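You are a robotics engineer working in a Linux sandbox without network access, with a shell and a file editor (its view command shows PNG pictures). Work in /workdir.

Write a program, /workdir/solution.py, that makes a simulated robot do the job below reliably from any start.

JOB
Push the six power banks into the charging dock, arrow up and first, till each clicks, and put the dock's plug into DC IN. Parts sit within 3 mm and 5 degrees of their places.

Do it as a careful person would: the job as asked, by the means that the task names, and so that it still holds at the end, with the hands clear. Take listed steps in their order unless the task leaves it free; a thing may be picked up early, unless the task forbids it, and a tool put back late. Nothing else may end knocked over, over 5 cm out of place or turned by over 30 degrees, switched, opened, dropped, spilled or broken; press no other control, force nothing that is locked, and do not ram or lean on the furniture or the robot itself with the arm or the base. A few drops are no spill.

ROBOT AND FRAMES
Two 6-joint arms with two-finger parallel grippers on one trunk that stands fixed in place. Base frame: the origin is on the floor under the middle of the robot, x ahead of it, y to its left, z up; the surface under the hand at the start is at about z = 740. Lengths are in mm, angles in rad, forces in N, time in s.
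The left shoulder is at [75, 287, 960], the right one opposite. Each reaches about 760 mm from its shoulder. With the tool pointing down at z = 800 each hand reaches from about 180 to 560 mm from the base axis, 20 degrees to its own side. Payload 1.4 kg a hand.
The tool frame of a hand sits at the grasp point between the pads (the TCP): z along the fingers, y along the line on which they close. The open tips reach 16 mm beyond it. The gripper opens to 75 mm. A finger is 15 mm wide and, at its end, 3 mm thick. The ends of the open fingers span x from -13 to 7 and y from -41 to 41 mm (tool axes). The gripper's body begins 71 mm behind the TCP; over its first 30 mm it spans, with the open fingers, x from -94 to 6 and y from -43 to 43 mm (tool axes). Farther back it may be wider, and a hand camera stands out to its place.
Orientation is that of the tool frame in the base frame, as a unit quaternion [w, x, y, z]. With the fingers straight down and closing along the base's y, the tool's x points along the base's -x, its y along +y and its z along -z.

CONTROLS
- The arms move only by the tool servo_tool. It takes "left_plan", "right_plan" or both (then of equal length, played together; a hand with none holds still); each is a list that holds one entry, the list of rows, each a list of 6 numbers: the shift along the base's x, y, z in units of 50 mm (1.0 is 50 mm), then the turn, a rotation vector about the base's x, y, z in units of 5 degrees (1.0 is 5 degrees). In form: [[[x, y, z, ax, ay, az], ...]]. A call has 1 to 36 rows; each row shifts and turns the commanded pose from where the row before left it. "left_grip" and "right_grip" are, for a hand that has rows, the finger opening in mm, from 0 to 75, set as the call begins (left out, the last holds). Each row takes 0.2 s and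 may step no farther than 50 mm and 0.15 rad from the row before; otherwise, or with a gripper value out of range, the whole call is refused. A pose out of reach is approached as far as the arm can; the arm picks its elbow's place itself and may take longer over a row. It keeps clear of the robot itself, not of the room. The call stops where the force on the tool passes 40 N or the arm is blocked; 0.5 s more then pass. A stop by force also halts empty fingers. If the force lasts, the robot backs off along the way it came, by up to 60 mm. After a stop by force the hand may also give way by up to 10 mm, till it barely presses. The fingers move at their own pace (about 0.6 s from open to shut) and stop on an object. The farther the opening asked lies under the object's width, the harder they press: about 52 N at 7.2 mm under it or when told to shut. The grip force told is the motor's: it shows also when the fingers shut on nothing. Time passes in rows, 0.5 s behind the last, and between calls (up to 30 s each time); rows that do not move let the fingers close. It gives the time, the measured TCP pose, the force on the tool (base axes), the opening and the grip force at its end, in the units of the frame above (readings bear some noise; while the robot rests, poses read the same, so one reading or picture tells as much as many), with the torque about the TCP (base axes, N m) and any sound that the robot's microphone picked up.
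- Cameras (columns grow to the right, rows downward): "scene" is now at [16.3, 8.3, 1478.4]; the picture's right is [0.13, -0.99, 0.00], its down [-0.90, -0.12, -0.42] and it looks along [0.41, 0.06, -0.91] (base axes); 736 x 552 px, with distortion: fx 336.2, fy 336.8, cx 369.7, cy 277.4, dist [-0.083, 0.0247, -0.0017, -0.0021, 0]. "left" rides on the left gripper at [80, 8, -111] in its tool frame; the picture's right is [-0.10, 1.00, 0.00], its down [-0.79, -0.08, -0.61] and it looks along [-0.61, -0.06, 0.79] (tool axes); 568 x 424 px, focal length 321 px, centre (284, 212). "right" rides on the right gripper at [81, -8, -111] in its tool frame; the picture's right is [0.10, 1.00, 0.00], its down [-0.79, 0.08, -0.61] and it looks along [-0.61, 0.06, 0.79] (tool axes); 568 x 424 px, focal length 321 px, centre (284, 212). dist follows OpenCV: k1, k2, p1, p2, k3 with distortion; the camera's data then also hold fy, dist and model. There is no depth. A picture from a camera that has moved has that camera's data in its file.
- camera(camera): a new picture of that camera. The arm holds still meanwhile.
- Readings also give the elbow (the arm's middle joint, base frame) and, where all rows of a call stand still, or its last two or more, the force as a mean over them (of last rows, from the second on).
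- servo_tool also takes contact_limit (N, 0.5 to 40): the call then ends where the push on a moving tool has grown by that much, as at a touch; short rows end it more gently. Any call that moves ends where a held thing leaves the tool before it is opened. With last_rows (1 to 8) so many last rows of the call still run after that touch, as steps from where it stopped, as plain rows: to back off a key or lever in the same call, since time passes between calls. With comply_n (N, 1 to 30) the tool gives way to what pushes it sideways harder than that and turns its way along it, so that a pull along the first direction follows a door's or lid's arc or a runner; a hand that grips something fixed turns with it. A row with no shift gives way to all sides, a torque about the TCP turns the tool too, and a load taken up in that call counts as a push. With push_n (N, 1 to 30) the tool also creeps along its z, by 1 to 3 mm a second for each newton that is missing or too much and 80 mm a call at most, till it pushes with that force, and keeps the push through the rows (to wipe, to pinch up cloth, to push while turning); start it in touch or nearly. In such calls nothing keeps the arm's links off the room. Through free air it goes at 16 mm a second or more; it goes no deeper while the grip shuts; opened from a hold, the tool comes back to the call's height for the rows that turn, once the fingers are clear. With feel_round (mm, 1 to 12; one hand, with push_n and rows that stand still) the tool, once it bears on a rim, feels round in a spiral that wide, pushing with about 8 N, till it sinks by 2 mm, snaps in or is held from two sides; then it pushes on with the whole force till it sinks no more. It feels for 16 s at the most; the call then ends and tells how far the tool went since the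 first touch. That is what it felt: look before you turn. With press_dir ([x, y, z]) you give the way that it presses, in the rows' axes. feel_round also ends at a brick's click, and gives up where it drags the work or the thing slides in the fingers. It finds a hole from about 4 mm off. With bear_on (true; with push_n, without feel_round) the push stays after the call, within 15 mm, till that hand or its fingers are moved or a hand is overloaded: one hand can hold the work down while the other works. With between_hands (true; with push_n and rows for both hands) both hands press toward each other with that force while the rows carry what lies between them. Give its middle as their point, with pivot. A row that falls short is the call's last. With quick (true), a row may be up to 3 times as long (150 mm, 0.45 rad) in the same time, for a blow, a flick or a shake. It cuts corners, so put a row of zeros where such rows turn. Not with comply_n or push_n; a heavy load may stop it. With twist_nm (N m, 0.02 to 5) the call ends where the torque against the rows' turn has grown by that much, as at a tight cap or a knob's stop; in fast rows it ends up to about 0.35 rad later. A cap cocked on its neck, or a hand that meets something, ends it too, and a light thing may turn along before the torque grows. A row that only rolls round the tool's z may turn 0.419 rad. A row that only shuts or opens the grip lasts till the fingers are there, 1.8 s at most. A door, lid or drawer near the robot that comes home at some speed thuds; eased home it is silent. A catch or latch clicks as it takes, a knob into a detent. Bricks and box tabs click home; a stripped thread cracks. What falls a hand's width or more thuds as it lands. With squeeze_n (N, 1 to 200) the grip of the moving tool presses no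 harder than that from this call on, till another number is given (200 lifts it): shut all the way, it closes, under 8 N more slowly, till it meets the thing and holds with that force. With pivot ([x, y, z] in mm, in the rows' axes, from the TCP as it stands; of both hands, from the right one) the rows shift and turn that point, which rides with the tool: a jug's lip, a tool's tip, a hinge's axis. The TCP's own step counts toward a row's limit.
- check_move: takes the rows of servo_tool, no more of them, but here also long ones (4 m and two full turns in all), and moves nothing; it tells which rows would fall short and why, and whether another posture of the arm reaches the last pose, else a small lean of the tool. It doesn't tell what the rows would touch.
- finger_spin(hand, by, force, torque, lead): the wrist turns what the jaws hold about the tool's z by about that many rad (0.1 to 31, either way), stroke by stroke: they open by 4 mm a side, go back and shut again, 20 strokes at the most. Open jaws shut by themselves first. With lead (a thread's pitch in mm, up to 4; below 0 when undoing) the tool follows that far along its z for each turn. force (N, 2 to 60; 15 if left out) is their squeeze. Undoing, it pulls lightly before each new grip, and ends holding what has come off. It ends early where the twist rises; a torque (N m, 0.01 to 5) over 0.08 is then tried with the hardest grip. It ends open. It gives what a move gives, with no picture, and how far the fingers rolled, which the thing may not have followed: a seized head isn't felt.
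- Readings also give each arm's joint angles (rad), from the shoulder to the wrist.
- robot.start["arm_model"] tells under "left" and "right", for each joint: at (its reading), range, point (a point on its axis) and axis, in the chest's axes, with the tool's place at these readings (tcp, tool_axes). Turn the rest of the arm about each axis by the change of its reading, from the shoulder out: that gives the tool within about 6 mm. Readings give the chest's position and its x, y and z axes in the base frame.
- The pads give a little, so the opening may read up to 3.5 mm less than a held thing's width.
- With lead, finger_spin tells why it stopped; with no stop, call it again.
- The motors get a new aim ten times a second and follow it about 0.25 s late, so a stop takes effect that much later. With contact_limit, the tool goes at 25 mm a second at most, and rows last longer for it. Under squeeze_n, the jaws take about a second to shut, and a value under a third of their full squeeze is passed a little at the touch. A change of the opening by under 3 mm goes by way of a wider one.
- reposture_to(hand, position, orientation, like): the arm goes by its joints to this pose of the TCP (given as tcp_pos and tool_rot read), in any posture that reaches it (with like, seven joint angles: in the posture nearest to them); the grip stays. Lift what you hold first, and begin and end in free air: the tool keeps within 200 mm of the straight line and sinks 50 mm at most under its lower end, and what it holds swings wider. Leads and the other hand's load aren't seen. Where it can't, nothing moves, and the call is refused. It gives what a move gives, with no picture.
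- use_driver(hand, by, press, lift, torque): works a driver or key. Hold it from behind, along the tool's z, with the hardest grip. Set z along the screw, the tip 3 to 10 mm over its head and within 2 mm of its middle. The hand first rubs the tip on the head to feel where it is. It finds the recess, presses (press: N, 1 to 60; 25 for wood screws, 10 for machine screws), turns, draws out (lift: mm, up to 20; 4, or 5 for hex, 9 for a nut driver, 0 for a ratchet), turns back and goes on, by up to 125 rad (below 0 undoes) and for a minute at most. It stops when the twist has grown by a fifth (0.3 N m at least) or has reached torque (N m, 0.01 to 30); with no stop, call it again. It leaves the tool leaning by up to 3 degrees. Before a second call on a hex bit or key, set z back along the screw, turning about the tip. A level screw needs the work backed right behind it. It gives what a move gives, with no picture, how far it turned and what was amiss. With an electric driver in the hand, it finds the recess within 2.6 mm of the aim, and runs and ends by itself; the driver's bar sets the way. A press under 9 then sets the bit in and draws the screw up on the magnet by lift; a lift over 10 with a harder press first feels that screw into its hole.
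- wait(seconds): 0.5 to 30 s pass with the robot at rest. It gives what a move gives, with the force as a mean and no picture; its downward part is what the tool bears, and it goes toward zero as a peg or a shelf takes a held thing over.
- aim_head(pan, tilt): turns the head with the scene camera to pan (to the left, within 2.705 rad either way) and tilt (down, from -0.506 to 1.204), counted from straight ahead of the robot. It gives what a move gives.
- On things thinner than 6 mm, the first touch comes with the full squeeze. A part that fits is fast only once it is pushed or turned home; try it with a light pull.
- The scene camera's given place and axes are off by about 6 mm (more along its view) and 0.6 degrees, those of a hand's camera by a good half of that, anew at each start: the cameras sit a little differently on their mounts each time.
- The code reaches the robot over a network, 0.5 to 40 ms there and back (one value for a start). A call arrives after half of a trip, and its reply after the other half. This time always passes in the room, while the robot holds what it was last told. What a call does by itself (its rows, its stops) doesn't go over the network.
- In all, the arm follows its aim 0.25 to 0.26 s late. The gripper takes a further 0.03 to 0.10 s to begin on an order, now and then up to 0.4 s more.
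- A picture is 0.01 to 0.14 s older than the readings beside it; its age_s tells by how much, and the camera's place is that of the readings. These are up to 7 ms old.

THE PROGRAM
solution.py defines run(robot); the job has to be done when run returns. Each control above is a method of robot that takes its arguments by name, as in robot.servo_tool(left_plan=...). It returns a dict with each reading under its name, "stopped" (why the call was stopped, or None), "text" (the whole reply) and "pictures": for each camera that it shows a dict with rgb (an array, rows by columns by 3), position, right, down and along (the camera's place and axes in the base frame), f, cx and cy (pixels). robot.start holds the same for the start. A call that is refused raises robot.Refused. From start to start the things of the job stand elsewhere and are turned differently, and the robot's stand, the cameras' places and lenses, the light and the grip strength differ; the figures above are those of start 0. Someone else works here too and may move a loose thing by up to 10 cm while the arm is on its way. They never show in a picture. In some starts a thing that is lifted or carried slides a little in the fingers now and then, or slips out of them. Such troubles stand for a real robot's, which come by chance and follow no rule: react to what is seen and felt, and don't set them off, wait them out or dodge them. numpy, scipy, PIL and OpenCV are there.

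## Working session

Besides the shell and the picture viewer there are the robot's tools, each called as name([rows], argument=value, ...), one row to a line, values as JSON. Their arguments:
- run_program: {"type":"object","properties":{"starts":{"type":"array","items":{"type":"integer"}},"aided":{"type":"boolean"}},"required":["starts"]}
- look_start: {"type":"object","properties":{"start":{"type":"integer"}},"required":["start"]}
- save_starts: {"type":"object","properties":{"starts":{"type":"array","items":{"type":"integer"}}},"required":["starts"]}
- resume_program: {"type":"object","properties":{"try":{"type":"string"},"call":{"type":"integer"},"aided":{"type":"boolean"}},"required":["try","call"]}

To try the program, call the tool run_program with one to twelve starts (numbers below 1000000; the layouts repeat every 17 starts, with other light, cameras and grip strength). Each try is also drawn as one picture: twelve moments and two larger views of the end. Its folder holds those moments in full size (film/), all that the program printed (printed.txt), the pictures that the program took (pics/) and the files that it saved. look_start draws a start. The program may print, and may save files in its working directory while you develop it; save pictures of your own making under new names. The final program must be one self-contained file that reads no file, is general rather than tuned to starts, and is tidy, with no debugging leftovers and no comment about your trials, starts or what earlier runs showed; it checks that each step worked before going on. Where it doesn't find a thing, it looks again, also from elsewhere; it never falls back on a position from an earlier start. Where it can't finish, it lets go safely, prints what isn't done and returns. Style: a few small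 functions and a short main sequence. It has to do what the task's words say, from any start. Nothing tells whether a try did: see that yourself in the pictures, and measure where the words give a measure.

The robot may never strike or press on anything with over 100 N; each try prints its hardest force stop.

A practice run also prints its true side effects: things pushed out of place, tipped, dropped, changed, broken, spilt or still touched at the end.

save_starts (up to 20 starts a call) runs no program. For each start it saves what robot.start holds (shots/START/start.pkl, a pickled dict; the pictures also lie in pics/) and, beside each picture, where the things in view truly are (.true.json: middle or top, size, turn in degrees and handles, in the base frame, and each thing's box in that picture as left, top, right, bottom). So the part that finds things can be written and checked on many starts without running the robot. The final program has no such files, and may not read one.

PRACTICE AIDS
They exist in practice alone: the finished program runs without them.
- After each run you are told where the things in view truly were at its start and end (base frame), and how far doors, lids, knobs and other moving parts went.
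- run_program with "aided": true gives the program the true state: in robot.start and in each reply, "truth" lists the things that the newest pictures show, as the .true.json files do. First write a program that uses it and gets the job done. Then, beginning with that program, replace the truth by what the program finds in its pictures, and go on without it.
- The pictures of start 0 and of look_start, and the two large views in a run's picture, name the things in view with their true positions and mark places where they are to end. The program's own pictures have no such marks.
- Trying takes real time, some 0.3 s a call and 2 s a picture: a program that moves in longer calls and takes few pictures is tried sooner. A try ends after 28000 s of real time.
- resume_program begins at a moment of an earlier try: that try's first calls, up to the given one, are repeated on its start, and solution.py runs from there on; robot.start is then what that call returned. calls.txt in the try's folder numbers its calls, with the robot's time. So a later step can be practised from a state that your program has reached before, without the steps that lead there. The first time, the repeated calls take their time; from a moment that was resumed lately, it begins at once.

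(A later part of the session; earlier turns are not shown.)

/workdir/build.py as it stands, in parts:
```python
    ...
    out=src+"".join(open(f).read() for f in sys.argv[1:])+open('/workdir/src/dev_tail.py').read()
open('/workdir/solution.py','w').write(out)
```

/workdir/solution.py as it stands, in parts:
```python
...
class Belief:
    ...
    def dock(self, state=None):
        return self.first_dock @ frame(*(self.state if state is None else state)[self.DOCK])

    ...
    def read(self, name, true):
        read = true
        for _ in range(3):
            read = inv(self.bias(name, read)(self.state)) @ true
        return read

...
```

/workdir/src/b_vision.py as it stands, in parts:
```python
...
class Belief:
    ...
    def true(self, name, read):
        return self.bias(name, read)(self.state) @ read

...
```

```bash
cd /workdir && cat src/c_motion.py src/d_job.py; cat src/dev_tail.py; cat tmp/dev1.py
```

```text
# ---------------------------------------------------------------- the table and the hands

ROBOT_BASE = (frame(41, 0, 830), np.array([238., 860., 60.]))


class Table:
    """Where the dock stands, what lies loose, and how deep parts sit in their sockets."""

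    def __init__(self):
        self.belief, self.loose, self.depth = Belief(), [], {}

    def entering(self, socket, depth):
        """The pose of a part whose nose is that deep in the socket."""
        return self.belief.dock() @ frame(*socket.place) @ frame(depth - socket.part.nose)

    def dock_boxes(self):
        fitted = [(self.entering(s, self.depth[s.name]), s.part.size) for s in SOCKETS if s.name in self.depth]
        return [(self.belief.dock() @ frame(*DOCK_SIZE * [0.5, 0, 0.5]), DOCK_SIZE)] + fitted

    def boxes(self, without=None):
        """Everything that a hand must not meet, but for the table's top."""
        if self.belief.first_dock is None:
            return [ROBOT_BASE, (frame(560, 0, TABLE_Z), np.array([440., 1100., 2 * DOCK_SIZE[2]]))]
        leaflet = (self.belief.dock() @ frame(260, 20, 133), np.array([200., 540., 266.]))
        loose = [(thing.pose, thing.part.size) for thing in self.loose if thing is not without]
        return [ROBOT_BASE, leaflet] + self.dock_boxes() + loose


class Hand:
    """One arm with its gripper and camera. Poses are true ones unless they are called read."""

    def __init__(self, robot, name, table):
        self.robot, self.name, self.side = robot, name, SIDES[name]
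        self.table, self.belief = table, table.belief
        self.load, self.taught = None, False
        self.note(robot.start)

    def note(self, reply):
        w, x, y, z = reply[f"{self.name}_tool_rot"]
        self.read = frame(*reply[f"{self.name}_tcp_pos"], *Rotation.from_quat([x, y, z, w]).as_rotvec(degrees=True))
        self.gap = reply[f"{self.name}_finger_gap"]

    def pose(self):
        return self.belief.true(self.name, self.read)

    def look(self):
        return View(self.name, self.robot.camera(camera=self.name)["pictures"][self.name], self.read)

    def servo(self, reads, gap=None, **options):
        """One call of servo_tool through these read poses."""
        rows = [(difference(a, b) / [50, 50, 50, 5, 5, 5]).tolist() for a, b in zip([self.read, *reads], reads)]
        if gap is not None:
            options[f"{self.name}_grip"] = float(gap)
        before, reply = self.read, self.robot.servo_tool(**{f"{self.name}_plan": [rows]}, **options)
        self.note(reply)
        self.belief.moved(self.name, distance(before, self.read))
        if self.load and self.gap < self.load.part.size[1] - 5:
            name, self.load = self.load.part.name, None
            raise Setback(f"the {name} is not between the fingers")
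        return reply

    def move(self, *goals, pace=20, **options):
        """Go straight from pose to pose; only a stop that was asked for is no setback."""
        reads, start = [], self.pose()
        for goal in goals:
            reads += list(self.belief.read(self.name, between(start, goal, pace, 6)))
            reads, start = reads + reads[-1:], goal
        for k in range(0, len(reads), 36):
            reply = self.servo(reads[k:k + 36], **options)
            if reply["stopped"]:
                if "contact_limit" in options:
                    break
                raise Setback(f"the {self.name} arm was stopped: {reply['stopped']}")
        return reply

    def grip(self, gap):
        self.servo([self.read] * 4, gap)

    def reach(self, tools):
        return linkage(self.belief.read(self.name, tools), self.side)[2]

    def slack(self, tools, gap, boxes):
        """For each pose, the lesser of the room to the arm's limits and to the boxes."""
        slack = 2 * self.reach(tools)
        within = slack > 0
        slack[within] = np.minimum(slack[within], clearance(tools[within], hand_shape(gap, self.side), boxes))
        return slack

    def go(self, goal, margin=12., gap=None):
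        """Go to a pose by the shortest way that keeps the hand and its load clear of everything."""
        start, balls = self.pose(), hand_shape(max(self.gap, gap or 0), self.side)
        if self.load:
            balls = np.vstack([balls, part_shape(*self.load)])
        boxes = self.table.boxes() + [(frame(400, 0, TABLE_Z - 50), np.array([2000., 2000., 100.]))]

        def slack(tools):
            return np.minimum(clearance(tools, balls, boxes), margin - 2 + self.reach(tools))

        self.move(*route(start, goal, slack, margin), pace=20 if self.load else 32, gap=gap)


def route(start, goal, slack, margin):
    """Poses that lead from start to goal with margin to spare; near the two ends less will do."""
    ends = np.array([start, goal])
    at_ends = np.minimum(slack(ends), margin)

    def free(tools):
        away = norm(tools[:, None, :3, 3] - ends[:, :3, 3], axis=-1)
        return slack(tools) >= np.minimum((at_ends - 1.5 + 0.15 * away).min(1), margin)

    shifts = frame(*grid([-60, -25, 0, 25], [0], [0, 25, 60, 120]).T)
    stops = [frame(*end[:3, 3]) @ frame(rz=heading(end) + 180) @ shifts @ frame(rz=-heading(end) - 180)
             @ frame(*-end[:3, 3]) @ end for end in ends]
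    spots = frame(*grid([240, 300, 360, 430], np.arange(-450, 451, 100), TABLE_Z + np.array([60, 100, 170, 250])).T)
    for turn in (start, between(start, goal, 1e9, norm(difference(start, goal)[3:]) / 1.9 + 1e-3)[0], goal):
        stops.append(spots @ frame(*-turn[:3, 3]) @ turn)
    stops = np.concatenate(stops)
    stops = np.concatenate([ends, stops[free(stops)]])
    turns = Rotation.from_matrix(stops[:, :3, :3]).as_quat()
    lengths = (norm(stops[:, None, :3, 3] - stops[:, :3, 3], axis=-1) + 25
               + 120 * np.arccos(np.minimum(np.abs(turns @ turns.T), 1)))
    queue, reached = [(0., 0., [0])], set()
    for _ in range(20000):
        if not queue:
            break
        _, length, path = heapq.heappop(queue)
        if path[-1] in reached or (len(path) > 1 and not free(between(*stops[path[-2:]], 14, 5)).all()):
            continue
        if path[-1] == 1:
            return list(stops[path[1:]])
        reached.add(path[-1])
        for k in set(range(len(stops))) - reached:
            so_far = length + lengths[path[-1], k]
            heapq.heappush(queue, (so_far + 1.3 * lengths[k, 1] * (k != 1), so_far, path + [k]))
    raise Setback("there is no free way")


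# ---------------------------------------------------------------- plans

Plan = namedtuple("Plan", "score hand thing grasp")
PAD = np.array([-2., 0., 10.])


def grasps(part):
    """Tool poses in the frame of a part that lies on the table, and how awkward each is."""
    alongs = np.arange(-36, 37, 6) if part is BANK else [-7, -4, 0]
    along, tilt, turn, roll = grid(alongs, np.arange(0, 43, 3.5), [0, 180], [0, -8, 8]).T
    height = 2.5 + 6 * np.cos(np.radians(tilt)) + 7.6 * np.sin(np.radians(tilt)) - part.size[2] / 2
    height += np.abs(np.sin(np.radians(roll))) * part.opening / 2
    tools = frame(along, 0, height) @ stance(tilt, turn, roll) @ frame(*-PAD)
    return tools, 0.1 * np.abs(tilt - 32) + 0.5 * np.abs(roll) + 0.03 * np.abs(along)


def best_grasp(hand, thing, ends, end_gap):
    """The grasp with most room, where the thing lies and at the poses to which it has to be taken."""
    (tools, awkward), boxes = grasps(thing.part), hand.table.boxes(without=thing)
    room = np.full(len(tools), 10.)
    checks = [(end, end_gap) for end in ends] + [(frame(z=z) @ thing.pose, thing.part.opening) for z in (0, 30)]
    for pose, gap in checks:
        open_ = room > 2
        if open_.any():
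            room[open_] = np.minimum(room[open_], hand.slack(pose @ tools[open_], gap, boxes))
    score = np.where(room > 2, room - awkward, -np.inf)
    return Plan(score.max(), hand, thing, tools[score.argmax()])


def plan_fitting(hands, thing, socket):
    """The best way to take a thing straight to its socket; its score is -inf if there is none."""
    least = 30 if thing.part is BANK else thing.part.depth + 1
    ends = [hands[0].table.entering(socket, depth) for depth in (least, -5)]
    return max((best_grasp(hand, thing, ends, thing.part.size[1] + 10) for hand in hands), key=lambda p: p.score)


# ---------------------------------------------------------------- looking

def park(hand):
    hand.go(frame(170, 520 * hand.side, 1020) @ stance(0, 40 * hand.side), margin=12 if hand.taught else 30, gap=75)


def find(table, view, part, near):
    """The parts of this kind that a view shows on the table, best first."""
    camera = table.belief.camera(view)(table.belief.state)
    poses = spot_parts(view, camera, part, near, table.dock_boxes() + [ROBOT_BASE])
    return [pose for pose in poses if part is BANK or put(inv(table.belief.dock()), pose[:3, 3])[0] < 150]


def survey(robot, table, hands):
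    """With the arms out of the way, find the dock and all loose parts in the head's picture."""
    for hand in hands:
        park(hand)
    belief, view = table.belief, View("scene", robot.camera(camera="scene")["pictures"]["scene"])
    if belief.first_dock is None:
        belief.first_dock = spot_dock(view)
        belief.adopt(belief.sight(view, belief.dock, match_label, (6, 3)), 0.4)
    table.loose = []
    for part, near in ((BANK, (400, 50)), (PLUG, put(belief.dock(), JACK))):
        for pose in find(table, view, part, near):
            sight = belief.sight(view, lambda state: pose, match_part(part), (3, 2), (10, 10, 0.5, 0.1, 0.1, 6))
            if sight.share > 0.3:
                table.loose.append(Thing(part, pose @ sight.pose))
                if part is PLUG:
                    break


def see_dock(hand, view, hint=None):
    return hand.belief.adopt(hand.belief.sight(view, hand.belief.dock, match_face, (7, 4, 3), hint=hint), 0.25)


def teach(hand):
    """Learn how the arm truly stands from views of the dock's face."""
    belief = hand.belief
    x, y, z, tilt = grid([-150, -105], np.arange(-250, 251, 25), [170, 200], [12, 25]).T
    seen = 0
    for best_y, best_tilt in ((70, 12), (-70, 25), (0, 25), (140, 25)):
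        tools = belief.dock() @ frame(x, y, z) @ stance(tilt, np.degrees(np.arctan2(-y, 60 - x)))
        cost = np.abs(y - best_y) + 8 * np.abs(tilt - best_tilt) + z - x
        cost[(hand.slack(tools, 75, hand.table.boxes()) < 12)] = np.inf
        hand.go(tools[cost.argmin()], margin=30)
        view = hand.look()
        guess = inv(belief.camera(view)(belief.state)) @ belief.dock()
        seen += see_dock(hand, view, search_dock(view, guess))
        if seen == 2:
            hand.taught = True
            return
    raise Setback(f"the {hand.name} hand's camera doesn't find the dock")


def see_lying(hand, thing):
    """The thing as the hand's camera finds it on the table now."""
    belief, view = hand.belief, hand.look()
    tool = belief.bias(hand.name, hand.read)
    belief.adopt(belief.sight(view, lambda state: tool(state) @ hand.read, match_fingertips(hand.gap), (24, 4)), 1)
    for pose in find(hand.table, view, thing.part, thing.pose[:2, 3]):
        if distance(pose, thing.pose) < 90 and norm(pose[:3, 3] - thing.pose[:3, 3]) < 35:
            sight = belief.sight(view, lambda state: pose, match_part(thing.part), (10, 5, 3), (20, 20, 0.7, 0.2, 0.2, 10))
            say("lying", sight.share, twist(inv(thing.pose) @ pose @ sight.pose))  # DBG
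            if belief.adopt(sight, 0.35):
                return Thing(thing.part, pose @ sight.pose)
    raise Setback(f"the {thing.part.name} is no longer where it was")


def see_held(hand, view):
    """Measure how the load sits between the fingers."""
    belief, (part, grip) = hand.belief, hand.load
    tool = belief.bias(hand.name, hand.read)
    sight = belief.sight(view, lambda state: tool(state) @ hand.read @ grip, match_part(part), (14, 7, 4, 3),
                         (4, 1.5, 2, 2, 4, 2))
    say("held", sight.share, twist(sight.pose))  # DBG
    if belief.adopt(sight, 0.35):
        hand.load = Thing(part, grip @ sight.pose)
        return True
    return False


# ---------------------------------------------------------------- steps

def pick(plan):
    _, hand, thing, grasp = plan
    table = hand.table
    for height in (70, 28):
        above = frame(z=height) @ thing.pose @ grasp
        if height == 28 or hand.slack(above[None], 75, table.boxes())[0] > 4:
            hand.go(above, gap=thing.part.opening)
            found = see_lying(hand, thing)
            table.loose = [found if other is thing else other for other in table.loose]
            thing = found
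    hand.move(frame(z=22) @ thing.pose @ grasp)
    hand.move(thing.pose @ grasp, pace=5, contact_limit=14)
    say("down", twist(inv(thing.pose @ grasp) @ hand.pose()))  # DBG
    hand.grip(0)
    table.loose = [other for other in table.loose if other is not thing]
    hand.load = Thing(thing.part, inv(grasp))
    say("gap", hand.gap)  # DBG
    hand.move(frame(z=28) @ hand.pose(), pace=8)


def align(hand, socket):
    """Bring the load's nose close before the socket."""
    table = hand.table
    hand.go(table.entering(socket, -15) @ inv(hand.load.pose))
    for attempt in range(6):
        view = hand.look()
        seen = see_dock(hand, view), see_held(hand, view)
        nose = twist(inv(table.entering(socket, socket.part.nose)) @ hand.pose() @ hand.load.pose @ frame(socket.part.nose))
        say("align", seen, nose)  # DBG
        if all(seen) and nose[0] > -6 and np.abs(nose[1:3]).max() < (1 if socket.part is BANK else .5) and np.abs(nose[3:]).max() < 1.5:
            return
        hand.move(*(table.entering(socket, depth) @ inv(hand.load.pose) for depth in (-14, -3.5)), pace=5)




# ---- dev wrapper
import pickle, traceback, time
np.set_printoptions(precision=2, suppress=True, linewidth=200)
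DEBUG, LOG, NOTES = [], [], []


def say(*a):
    NOTES.append(f"[{len(LOG) - 1}] " + " ".join(f"{x:.2f}" if isinstance(x, float) else str(x) for x in a))


class Logged:
    def __init__(self, robot):
        self.robot, self.start, self.Refused = robot, robot.start, robot.Refused
        LOG.append(("start", {}, robot.start))

    def __getattr__(self, name):
        def call(**k):
            r = getattr(self.robot, name)(**k)
            for d in DEBUG:
                d.setdefault("call", len(LOG) - 1)
            LOG.append((name, k, {a: b for a, b in r.items() if a != "pictures" or name == "camera"}))
            if r.get("stopped"):
                say("STOP", r["stopped"][:110])
            if r.get("heard"):
                say("HEARD", r["heard"])
            return r
        return call


_run = globals().get("dev_run") or run


def run(robot):
    try:
        _run(Logged(robot))
    except Exception:
        say(traceback.format_exc())
        print(traceback.format_exc()[-600:])
    finally:
        for d in DEBUG:
            d.setdefault("call", len(LOG) - 1)
        light = [dict(call=d["call"], kind=d["kind"], seen=d["seen"], jump=d["jump"], error=d["error"],
                      pixels=d["m"].pixels, points=d["m"].points, sought=d["m"].sought) for d in DEBUG]
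        for _, _, r in LOG[1:]:
            for p in r.get("pictures", {}).values():
                p.pop("rgb", None)
        pickle.dump((LOG, light, KEEP), open("log.pkl", "wb"))
        open("notes.txt", "w").write("\n".join(NOTES) + "\n")


KEEP = {}
def dev_run(robot):
    table = Table(); hands = [Hand(robot, n, table) for n in SIDES]
    survey(robot, table, hands)
    socket = SOCKETS[0]
    teach(hands[0])
    plan = max((plan_fitting(hands[:1], t, socket) for t in table.loose if t.part is BANK), key=lambda p: p.score)
    pick(plan); hand = plan.hand
    align(hand, socket)
    r = hand.move(table.entering(socket, 34) @ inv(hand.load.pose), pace=3, contact_limit=12)
    d = twist(inv(table.entering(socket, 0)) @ hand.pose() @ hand.load.pose)[0]
    hand.load=None; hand.grip(63); table.depth[socket.name]=d
    hand.move(frame(z=30)@hand.pose())
    def tool(depth): return table.entering(socket, depth) @ frame(-52) @ stance(36) @ frame(10.7,0,-10)
    hand.grip(0); hand.go(tool(d-8))
    view = hand.look(); see_dock(hand, view)
    for goal in (52,56,59,61,63,65,67,69,71):
        r = hand.move(tool(goal), pace=3, contact_limit=25)
        say(goal, twist(inv(table.entering(socket,0)) @ hand.pose()@inv(tool(0))@table.entering(socket,0)), r['left_ft_force'])
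        if goal in(59,71): view = hand.look(); see_dock(hand, view)
    hand.move(tool(45)); view = hand.look(); see_dock(hand, view)
    table.depth[socket.name]=65
    survey(robot, table, hands)
    hand=hands[1];teach(hand);socket=SOCKETS[6]
    plan = plan_fitting([hand],[t for t in table.loose if t.part is PLUG][0],socket)
    say(plan.score, twist(plan.thing.pose), twist(plan.grasp@inv(stance(0))))
    pick(plan)
    align(hand, socket)
    for goal in (2,5,8,10,12,14):
        r = hand.move(table.entering(socket, goal) @ inv(hand.load.pose), pace=2, contact_limit=15)
        say(goal, twist(inv(table.entering(socket, 0)) @ hand.pose() @ hand.load.pose), r['right_ft_force'])
        if r['stopped']: break
    view = hand.look(); see_dock(hand, view); see_held(hand,view)
    hand.load=None; hand.grip(30); hand.move(frame(-10,0,30)@hand.pose()); hand.look()
```

View /workdir/tmp/a.png

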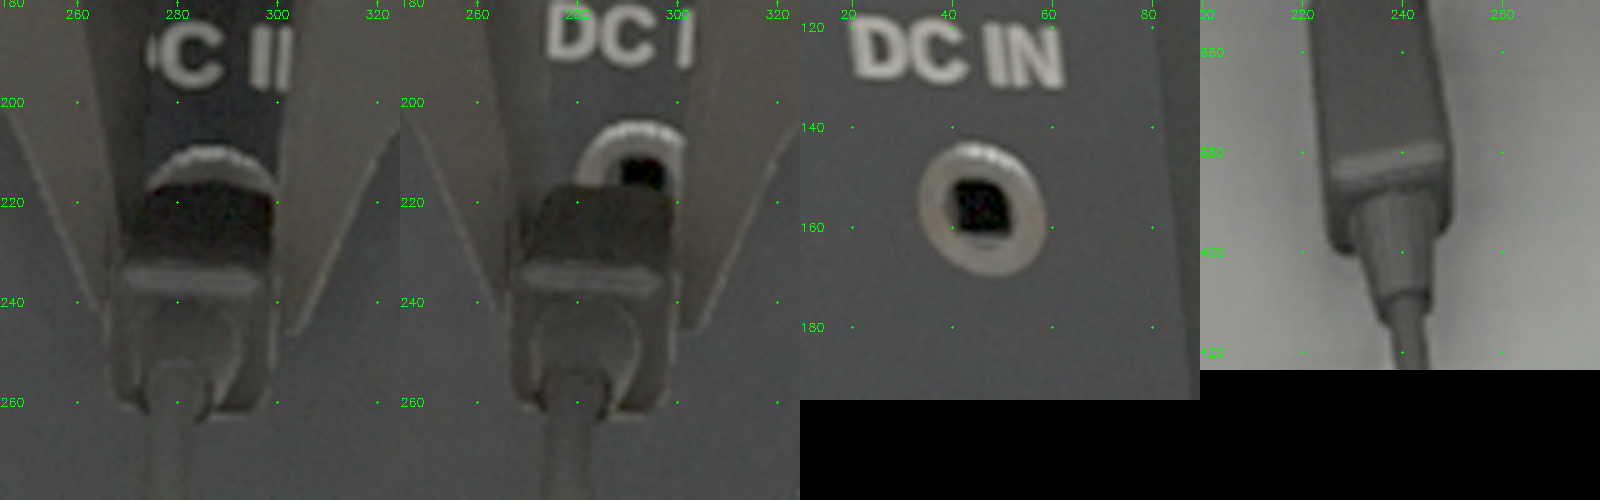

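```bash
cd /workdir && cat runs/010*/notes.txt | cut -c1-220; ls runs/010*; cat tmp/zm.py tmp/ov.py tmp/calls.py
```

```text
[9] lying 0.91 [ 0.65  2.27 -0.08 -0.02 -0.07 -0.77]
[11] lying 0.88 [ 1.06 -0.57  0.04  0.02  0.07 -0.02]
[13] down [ 0.13 -0.75 -0.39  0.05 -0.03  0.17]
[14] gap 51.50
[17] held 0.76 [ 0.44 -0.59 -0.02  0.04  0.06 -0.38]
[17] align (np.True_, True) [-17.1   -0.81   4.37  -0.02  -0.01  -0.16]
[19] held 0.79 [-0.12 -0.27 -0.08  0.04 -0.03 -0.  ]
[19] align (np.True_, True) [-1.92 -1.78  0.09 -0.03 -0.22 -0.02]
[21] held 0.79 [ 0.05  0.47  0.28 -0.11  0.04  0.08]
[21] align (np.True_, True) [-3.72  0.1  -0.73 -0.04 -0.31 -0.15]
[28] STOP stopped in row 8 (left hand): the force on the tool changed by as much as was asked; the commanded pose now li
[28] 52 [27.7   2.51 -7.45  0.94  3.51 -0.56] [0.3, -1.3, 0.7]
[29] STOP stopped in row 9 (left hand): the force on the tool changed by as much as was asked; the commanded pose now li
[29] 56 [ 26.47   3.45 -13.53   1.35   6.13  -0.94] [-1.5, -0.9, 1.2]
[30] STOP stopped in row 11 (left hand): the force on the tool changed by as much as was asked; the commanded pose now l
[30] 59 [ 26.1    4.36 -16.12   1.66   7.44  -1.09] [-0.3, 0.0, 1.3]
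[32] STOP stopped in row 12 (left hand): the force on the tool changed by as much as was asked; the commanded pose now l
[32] 61 [ 26.84   3.86 -18.46   1.75   8.    -1.36] [-1.9, 0.5, 2.9]
[33] STOP stopped in row 13 (left hand): the force on the tool changed by as much as was asked; the commanded pose now l
[33] 63 [ 28.11   4.61 -19.38   1.75   8.11  -1.35] [-0.6, -0.1, 1.9]
[34] 65 [ 32.18   6.02 -20.2    2.04   7.78  -1.11] [-16.2, 0.8, 13.8]
[35] STOP stopped in row 10 (left hand): the force on the tool passed its limit at 40 N (the readings are from after the
[35] 67 [ 24.7    8.71 -25.32   2.61  10.09  -1.26] [-2.4, 1.0, 1.6]
[36] STOP stopped in row 17 (left hand): the force on the tool changed by as much as was asked; the commanded pose now l
[36] 69 [ 30.6    7.58 -24.09   2.46   9.15  -1.18] [0.7, -0.2, 1.4]
[37] 71 [64.02  3.74 -6.34  0.99  1.62  0.05] [-3.3, 0.2, 3.3]
[47] 9.14 [ 456.34 -216.68  747.     -0.     -0.     -5.33] [-14.79   0.    11.51   0.   -38.5    0.  ]
[49] lying 0.82 [11.1   3.48 -0.26 -0.    0.    3.25]
[51] lying 0.82 [ 2.73 -1.09  0.14  0.01 -0.01 -0.34]
[53] down [-0.86  0.39  0.09 -0.01 -0.07 -0.04]
[54] gap 13.00
[57] held 0.54 [ 0.14  0.1  -1.12 -0.21 -1.64  1.41]
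[57] align (np.True_, True) [-15.01   2.44   0.22  -0.44  -1.54   1.38]
[59] held 0.20 [ 2.95  0.28  2.48 -0.21 -1.83  0.35]
[59] align (np.True_, False) [-2.54 -0.34 -2.12 -0.01  0.17  0.28]
[61] held 0.52 [ 0.69  0.06 -0.1  -0.43 -5.12  0.23]
[61] align (np.True_, True) [-3.16 -0.18  3.83 -0.55 -5.43 -0.01]
[63] held 0.44 [ 0.69 -0.04 -0.67 -0.21  2.18 -0.39]
[63] align (np.True_, True) [-1.02  1.64 -2.53 -0.06  2.52 -0.38]
[65] held 0.54 [-0.18  0.04  0.49 -0.18 -2.75  0.14]
[65] align (np.True_, True) [-5.19 -0.38  2.23 -0.18 -3.03  0.35]
[67] held 0.57 [-0.36  0.05  0.75 -0.39 -2.85 -0.07]
[67] align (np.True_, True) [-3.88 -1.67  3.3  -0.35 -2.95  0.05]
[69] 2 [ 1.88  1.27 -0.37 -0.3   0.15 -0.06] [-2.9, -1.5, 0.1]
[70] 5 [ 4.65  0.04 -0.07  0.19  0.02  0.28] [-1.4, -1.2, -0.9]
[71] 8 [ 7.38  0.54 -0.58  0.3  -0.12 -0.19] [-2.8, -2.6, 0.6]
[72] 10 [10.03 -0.2  -0.6  -0.01  0.5   0.09] [2.9, 0.7, -0.7]
[73] 12 [ 9.74  1.07  0.   -0.01  0.5   0.08] [-5.2, -3.1, 0.9]
[74] 14 [10.57 -0.36 -0.49  0.02  0.49  0.43] [-2.8, 1.7, 3.3]
[75] held 0.41 [ 1.19 -0.32 -0.28  0.1   1.35 -0.09]
calls.txt
film
film.png
log.pkl
notes.txt
pics
printed.txt
solution.py
# python tmp/zm.py run scale call:x0,y0,x1,y1 ...   (upright coords)
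import sys,pickle,glob,cv2,numpy as np
sys.path.insert(0,'/workdir/tmp');from zoom import zoom
run=glob.glob(f'/workdir/runs/{int(sys.argv[1]):03d}_*' if sys.argv[1].isdigit() else f'/workdir/runs/{sys.argv[1]}')[0]
LOG,D,K=pickle.load(open(run+'/log.pkl','rb'));ims=[]
files=sorted(f for f in glob.glob(run+'/pics/*.png') if '/000_' not in f)
cams=[i for i,l in enumerate(LOG) if l[0]=='camera'];files=files[-len(cams):]
for a in sys.argv[3:]:
    c,b=a.split(':');f=files[cams.index(int(c))];ims.append(zoom(f,*map(int,b.split(',')),int(sys.argv[2]),flip='scene' not in f,gam=.5))
H=max(i.shape[0] for i in ims)
cv2.imwrite('/workdir/tmp/a.png',np.hstack([np.pad(i,((0,H-i.shape[0]),(0,0),(0,0))) for i in ims]))
# overlay: python tmp/ov.py run ncols scale call [call...]
import sys,pickle,glob,cv2,numpy as np
run=glob.glob(f'/workdir/runs/{int(sys.argv[1]):03d}_*' if sys.argv[1].isdigit() else f'/workdir/runs/{sys.argv[1]}')[0];nc=int(sys.argv[2]);sc=float(sys.argv[3])
LOG,D,K=pickle.load(open(run+'/log.pkl','rb'));ims=[]
files=sorted(f for f in glob.glob(run+'/pics/*.png') if '/000_' not in f)
cams=[i for i,l in enumerate(LOG) if l[0]=='camera'];files=files[-len(cams):]
for c in (map(int,sys.argv[4:]) if sys.argv[4:] else cams):
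    f=files[cams.index(c)];im=(255*(cv2.imread(f)/255.)**.65).astype(np.uint8);k=568*sc/im.shape[1]
    im=cv2.resize(im,(int(568*sc),int(424*sc)),interpolation=cv2.INTER_CUBIC)
    for d in D:
        if d['call']==c:
            for p,e in zip(d['pixels'],d['error']): cv2.circle(im,tuple(((p+.5)*k).astype(int)),1+(sc>1.4),(0,255,0) if abs(e)<1 else (0,0,255),-1)
    if 'scene' not in f: im=np.ascontiguousarray(im[::-1,::-1])
    cv2.putText(im,str(c),(5,20),0,.6,(0,255,0),2);ims.append(im)
while len(ims)%nc: ims.append(ims[0]*0)
cv2.imwrite('/workdir/tmp/a.png',np.vstack([np.hstack(ims[i:i+nc]) for i in range(0,len(ims),nc)]))
import sys,pickle,glob,numpy as np
np.set_printoptions(precision=1,suppress=True,linewidth=200)
run=glob.glob(f'/workdir/runs/{int(sys.argv[1]):03d}_*' if sys.argv[1].isdigit() else f'/workdir/runs/{sys.argv[1]}')[0]
LOG,D,K=pickle.load(open(run+'/log.pkl','rb'));last=LOG[0][2]
for i,(n,k,r) in enumerate(LOG):
    if int(sys.argv[2])<=i<=int(sys.argv[3]) and n=='servo_tool':
        h='left' if 'left_plan' in k else 'right';R=np.array(k[h+'_plan'][0])
        print(i,h[0],len(R),'ask',R.sum(0)*[50,50,50,5,5,5],'got',np.array(r[h+'_tcp_pos'])-last[h+'_tcp_pos'],'at',r[h+'_tcp_pos'],'F',r[h+'_ft_force'],'gap',r[h+'_finger_gap'],{a:b for a,b in k.items() if 'plan' not in a},(r['stopped'] or '')[:70],'t',r['time'])
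    if 'time' in r: last=r
```

```bash
cd /workdir && python - <<'E'
import json,glob
for f in sorted(glob.glob('shots/6/**/*.true.json',recursive=True))[:1]:
    d=json.load(open(f)); 
    for t in (d if isinstance(d,list) else d.get('things',d)):
        if 'bank' not in str(t)[:60].lower(): print(json.dumps(t)[:600])
E
python tmp/ov.py 10 3 1 49 51 57 75 78 | head -3
```

```text
{"name": "dock plug", "centre": [466.0, -215.0, 747.0], "size": [14.0, 14.0, 38.0], "yaw": -92.0, "tilt": 90, "foot_top_z": [740.0, 754.0], "box": [21, 190, 42, 218]}
```

View /workdir/tmp/a.png

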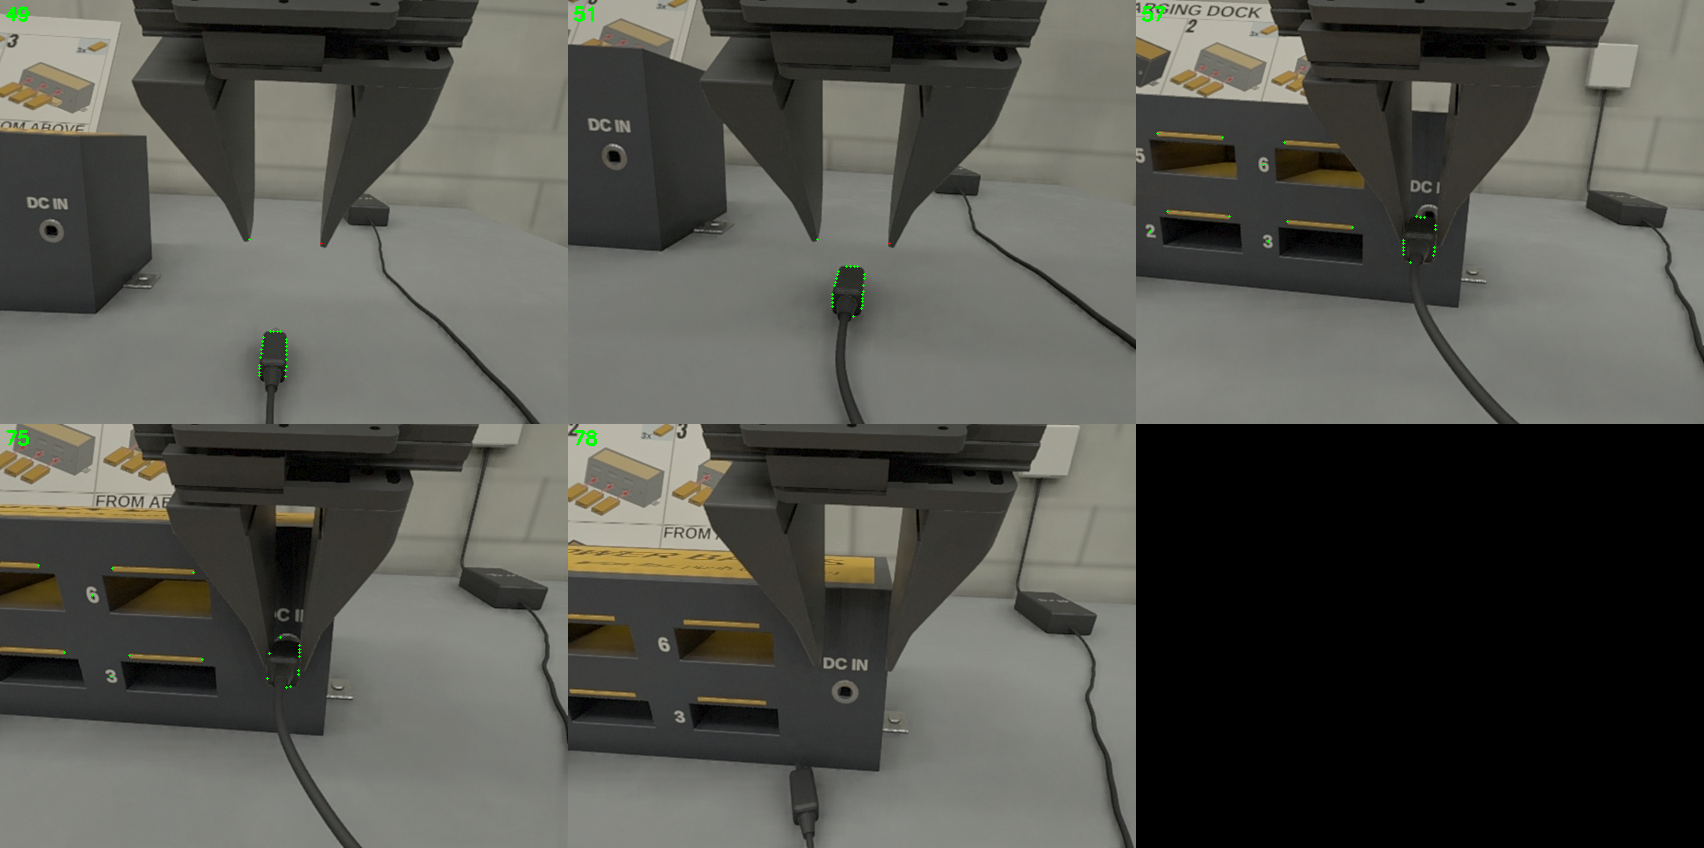

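```bash
cd /workdir && cat tmp/zoom.py && python - <<'E'
import json,glob,sys,cv2,numpy as np
sys.path.insert(0,'tmp');from zoom import zoom
L=[]
for f in sorted(glob.glob('shots/*/**/*.true.json',recursive=True)):
    d=json.load(open(f))
    for t in (d if isinstance(d,list) else d.get('things',d)):
        if t['name']=='dock plug' and 'scene' not in f:
            b=t['box'];L.append((max(b[2]-b[0],b[3]-b[1]),f,b,t['centre'],t['yaw']))
L.sort(reverse=True)
ims=[]
for s,f,b,c,y in L[:8]:
    print(s,f,b,c,y);cx,cy=(b[0]+b[2])//2,(b[1]+b[3])//2
    im=cv2.imread(f.replace('.true.json','.png'));im=cv2.copyMakeBorder(im,50,50,50,50,0)[cy+15:cy+85,cx+15:cx+85]
    ims.append(cv2.resize((255*(im/255)**.6).astype(np.uint8),None,fx=6,fy=6,interpolation=cv2.INTER_CUBIC))
cv2.imwrite('tmp/a.png',np.vstack([np.hstack(ims[:4]),np.hstack(ims[4:8])]))
E
```

```text
import sys,cv2,numpy as np
def zoom(f,x0,y0,x1,y1,s,flip=True,grid=20,gam=0.6):
    im=cv2.imread(f) if isinstance(f,str) else f
    if flip: im=im[::-1,::-1]
    im=(255*(im/255.)**gam).astype(np.uint8)
    im=cv2.resize(im[y0:y1,x0:x1],None,fx=s,fy=s,interpolation=cv2.INTER_CUBIC)
    if grid:
      for x in range(-(-x0//grid)*grid,x1,grid):
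        X=int((x-x0+.5)*s); cv2.line(im,(X,0),(X,6),(0,255,0)); cv2.putText(im,str(x),(X-12,18),0,.4,(0,255,0))
        for y in range(-(-y0//grid)*grid,y1,grid): cv2.circle(im,(X,int((y-y0+.5)*s)),1,(0,255,0),-1)
      for y in range(-(-y0//grid)*grid,y1,grid):
        Y=int((y-y0+.5)*s); cv2.putText(im,str(y),(0,Y+4),0,.4,(0,255,0))
    return im
if __name__=='__main__':
    a=sys.argv
    cv2.imwrite(a[1],zoom(a[2],*map(int,a[3:8]),flip='scene' not in a[2]))Traceback (most recent call last):
  File "<stdin>", line 8, in <module>
KeyError: 'box'
```

```bash
cd /workdir && python - <<'E'
import json,glob,sys,cv2,numpy as np
L=[]
for f in sorted(glob.glob('shots/*/**/*.true.json',recursive=True)):
    d=json.load(open(f))
    for t in (d if isinstance(d,list) else d.get('things',d)):
        if t['name']=='dock plug' and 'scene' not in f and 'box' in t:
            b=t['box'];L.append((max(b[2]-b[0],b[3]-b[1]),f,b,t['centre'],t['yaw']))
L.sort(reverse=True)
ims=[]
for s,f,b,c,y in L[:8]:
    print(s,f,b,c,y);cx,cy=(b[0]+b[2])//2,(b[1]+b[3])//2
    im=cv2.imread(f.replace('.true.json','.png'));im=cv2.copyMakeBorder(im,50,50,50,50,0)[cy+15:cy+85,cx+15:cx+85]
    ims.append(cv2.resize((255*(im/255)**.6).astype(np.uint8),None,fx=6,fy=6,interpolation=cv2.INTER_CUBIC))
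cv2.imwrite('tmp/a.png',np.vstack([np.hstack(ims[:4]),np.hstack(ims[4:8])]))
E
```

```text
41 shots/0/pics/000_right.true.json [188, 92, 202, 133] [365.0, -269.0, 747.0] -89.0
38 shots/3/pics/000_right.true.json [185, 90, 198, 128] [412.0, -346.0, 747.0] -95.0
35 shots/2/pics/000_right.true.json [139, 125, 156, 160] [457.0, -386.0, 747.0] -87.0
33 shots/9/pics/000_right.true.json [115, 135, 133, 168] [429.0, -382.0, 747.0] -87.0
33 shots/8/pics/000_right.true.json [116, 148, 133, 181] [419.0, -312.0, 747.0] -88.0
33 shots/12/pics/000_right.true.json [168, 135, 184, 168] [428.0, -329.0, 747.0] -84.0
32 shots/11/pics/000_right.true.json [80, 145, 96, 177] [466.0, -394.0, 747.0] -97.0
31 shots/3/pics/000_left.true.json [1, 168, 23, 199] [412.0, -346.0, 747.0] -95.0
```

View /workdir/tmp/a.png

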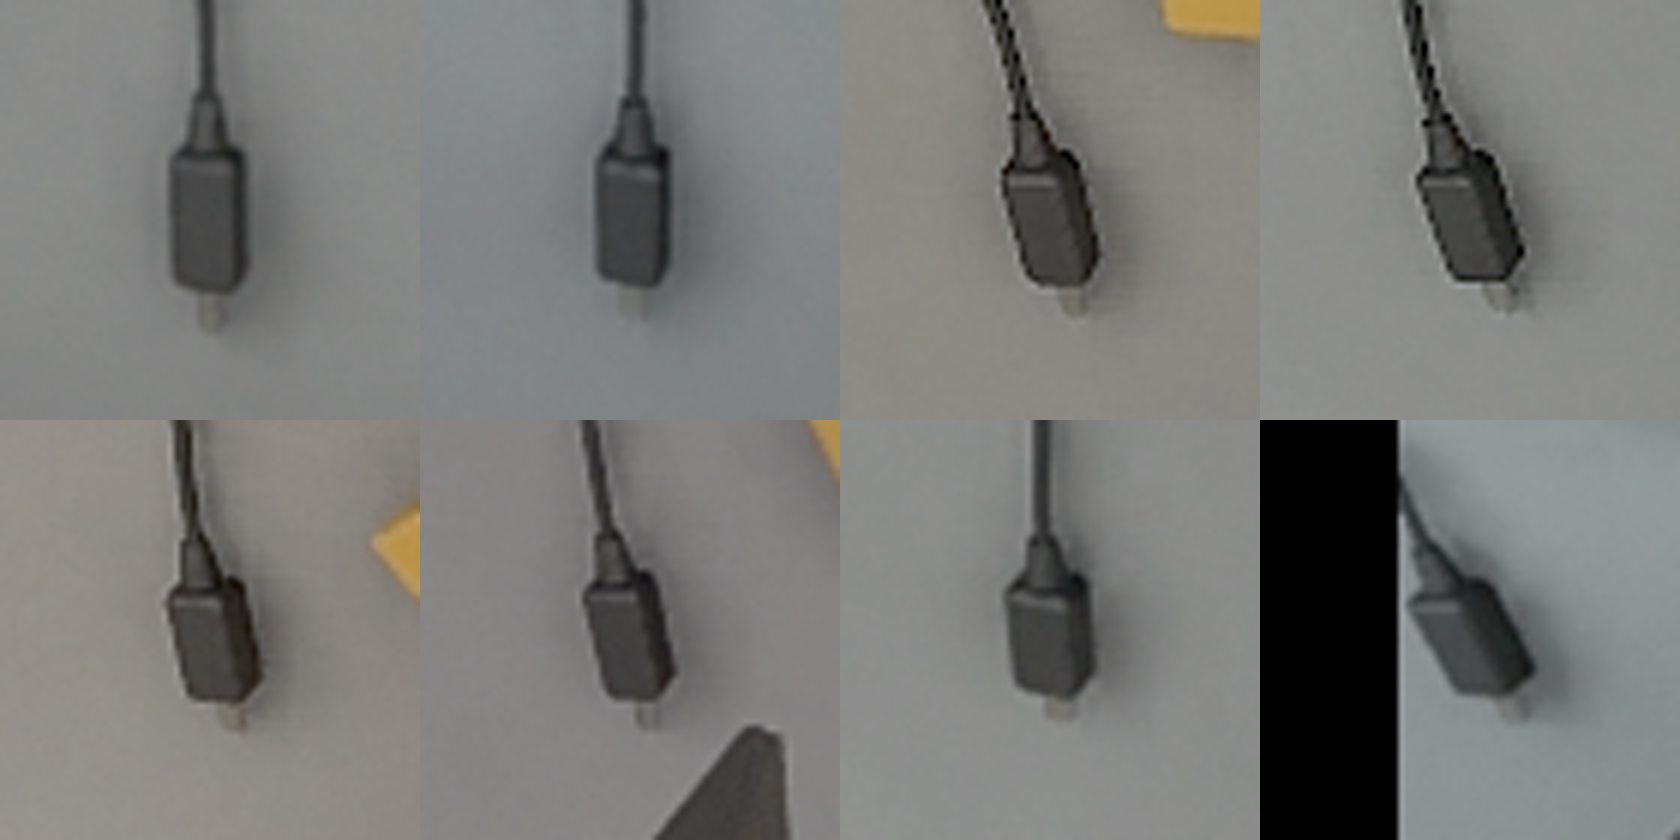

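```bash
cd /workdir && cat > tmp/replay.py <<'E'
# g=replay(RUN, stop_call) -> runs that run's solution.py against its log, returns (globals, frames' locals)
import sys,pickle,glob,cv2,numpy as np,copy
np.set_printoptions(precision=2,suppress=True,linewidth=200)
class Halt(BaseException): pass
def load(r):
    run=glob.glob(f'/workdir/runs/{int(r):03d}_*' if str(r).isdigit() else f'/workdir/runs/{r}')[0]
    LOG,D,K=pickle.load(open(run+'/log.pkl','rb'))
    files=sorted(f for f in glob.glob(run+'/pics/*.png') if '/000_' not in f)
    cams=[i for i,l in enumerate(LOG) if l[0]=='camera'];files=files[-len(cams):]
    for i,f in zip(cams,files):
        LOG[i][2]['pictures'][LOG[i][1]['camera']]['rgb']=cv2.imread(f)[...,::-1].copy()
    return run,LOG,D,K
def replay(r,hook,src=None):
    run,LOG,D,K=load(r);g={};exec(open(src or run+'/solution.py').read(),g)
    class R:
        start=LOG[0][2];Refused=type('Refused',(Exception,),{});n=0
        def __getattr__(s,name):
            def call(**k):
                R.n+=1;f=sys._getframe();loc={}
                while f: loc={**f.f_locals,**loc};f=f.f_back
                if R.n>=len(LOG): raise Halt
                hook(R.n,name,g,loc);assert LOG[R.n][0]==name,(R.n,name);return LOG[R.n][2]
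            return call
    try: g['_run'](g['Logged'](R()))
    except Halt: pass
    return g
E
cat > tmp/t13.py <<'E'
import sys;sys.path.insert(0,'tmp');from replay import *
def hook(n,name,g,l):
    if n in (4,8,12,22,41,42,47,48,50,52,58,76):
        b=l['table'].belief;print(n,name,'dock',g['twist'](b.dock()),'scene',b.state[6:12],'\n   mountR',b.state[18:24],'offR',b.state[30:36],'sag',b.state[42:48],[g['twist'](t.pose)[:2] for t in l['table'].loose if t.part.nose==24])
replay(10,hook)
E
python tmp/t13.py; python -c "
import json;d=json.load(open('shots/6/pics/000_scene.true.json'));print([ (t['name'],t['centre'],t['yaw']) for t in d if 'dock' in t['name']])"
```

```text
4 servo_tool dock [508.12  45.55 740.18   0.     0.    -0.22] scene [-0.04  0.32  0.74  0.17  0.04 -0.02] 
   mountR [0. 0. 0. 0. 0. 0.] offR [0. 0. 0. 0. 0. 0.] sag [0. 0. 0. 0. 0. 0.] [array([ 459.62, -218.91])]
8 servo_tool dock [507.24  48.05 740.04  -0.     0.    -0.34] scene [-0.87  0.6   0.58  0.15 -0.08  0.03] 
   mountR [0. 0. 0. 0. 0. 0.] offR [0. 0. 0. 0. 0. 0.] sag [0. 0. 0. 0. 0. 0.] [array([ 459.62, -218.91])]
12 servo_tool dock [507.57  48.33 741.02   0.     0.    -0.35] scene [-0.93  0.29  0.11  0.19 -0.09  0.03] 
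   mountR [0. 0. 0. 0. 0. 0.] offR [0. 0. 0. 0. 0. 0.] sag [0. 0. 0. 0. 0. 0.] [array([ 459.62, -218.91])]
22 servo_tool dock [506.42  49.05 739.94  -0.    -0.    -0.32] scene [-1.24  0.88  0.29  0.13 -0.13  0.01] 
   mountR [0. 0. 0. 0. 0. 0.] offR [0. 0. 0. 0. 0. 0.] sag [0. 0. 0. 0. 0. 0.] [array([ 459.62, -218.91])]
41 servo_tool dock [504.58  48.13 739.68  -0.    -0.    -0.07] scene [-1.08  1.6  -0.64  0.05 -0.09 -0.13] 
   mountR [0. 0. 0. 0. 0. 0.] offR [0. 0. 0. 0. 0. 0.] sag [0. 0. 0. 0. 0. 0.] [array([ 459.62, -218.91])]
42 servo_tool dock [504.58  48.13 739.68  -0.    -0.    -0.07] scene [-1.08  1.6  -0.64  0.05 -0.09 -0.13] 
   mountR [0. 0. 0. 0. 0. 0.] offR [0. 0. 0. 0. 0. 0.] sag [0. 0. 0. 0. 0. 0.] [array([ 459.62, -218.91])]
47 camera dock [506.18  50.21 739.76  -0.     0.     0.14] scene [-1.69  0.87  0.26  0.11 -0.16 -0.27] 
   mountR [-0.73 -1.34 -0.92 -0.04  0.01  0.02] offR [ 0.34  0.17  0.29 -0.94 -0.66 -0.84] sag [ 0.    0.05  0.09 -0.03 -0.01  0.  ] [array([ 456.34, -216.68])]
48 servo_tool dock [507.19  51.48 739.75  -0.     0.     0.32] scene [-2.07  0.41  0.86  0.14 -0.21 -0.39] 
   mountR [-0.21 -0.81  1.2  -0.07  0.04  0.02] offR [ 0.45  0.15  0.27 -0.79 -0.59 -1.02] sag [ 0.    0.03  0.08  0.11 -0.04  0.  ] [array([ 456.34, -216.68])]
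50 servo_tool dock [507.4   51.82 740.14  -0.01  -0.     0.34] scene [-2.17  0.25  0.72  0.16 -0.22 -0.41] 
   mountR [-0.66  0.41  1.17 -0.04  0.03  0.03] offR [ 0.55 -0.26  0.06 -0.85 -0.65 -0.95] sag [ 0.    0.12  0.19 -0.32 -0.04  0.  ] [array([ 467.71, -214.25])]
52 servo_tool dock [507.45  51.88 740.2   -0.01  -0.     0.36] scene [-2.18  0.22  0.71  0.16 -0.22 -0.41] 
   mountR [-0.78  0.74  1.32 -0.02  0.02  0.03] offR [ 0.58 -0.37  0.04 -0.9  -0.66 -0.95] sag [ 0.    0.13  0.24 -0.38 -0.03  0.  ] [array([ 470.4 , -215.44])]
58 servo_tool dock [506.82  51.49 740.76  -0.01   0.     0.2 ] scene [-2.07  0.39  0.01  0.16 -0.21 -0.32] 
   mountR [ 0.2  -0.63  0.83 -0.12  0.01  0.03] offR [ 0.38 -0.23 -0.48 -0.32 -0.49 -1.05] sag [ 0.    0.15  0.18 -0.3   0.01  0.  ] []
76 servo_tool dock [505.95  50.41 740.82  -0.01   0.    -0.01] scene [-1.74  0.77 -0.52  0.13 -0.18 -0.19] 
   mountR [ 0.07 -0.64  0.46 -0.06  0.05  0.08] offR [ 0.43 -0.46 -0.35 -0.27 -0.49 -0.94] sag [ 0.    0.17  0.19 -0.19 -0.01  0.  ] []Traceback (most recent call last):
  File "<string>", line 2, in <module>
    import json;d=json.load(open('shots/6/pics/000_scene.true.json'));print([ (t['name'],t['centre'],t['yaw']) for t in d if 'dock' in t['name']])
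                                                                                                                                       ~^^^^^^^^
TypeError: string indices must be integers, not 'str'
```

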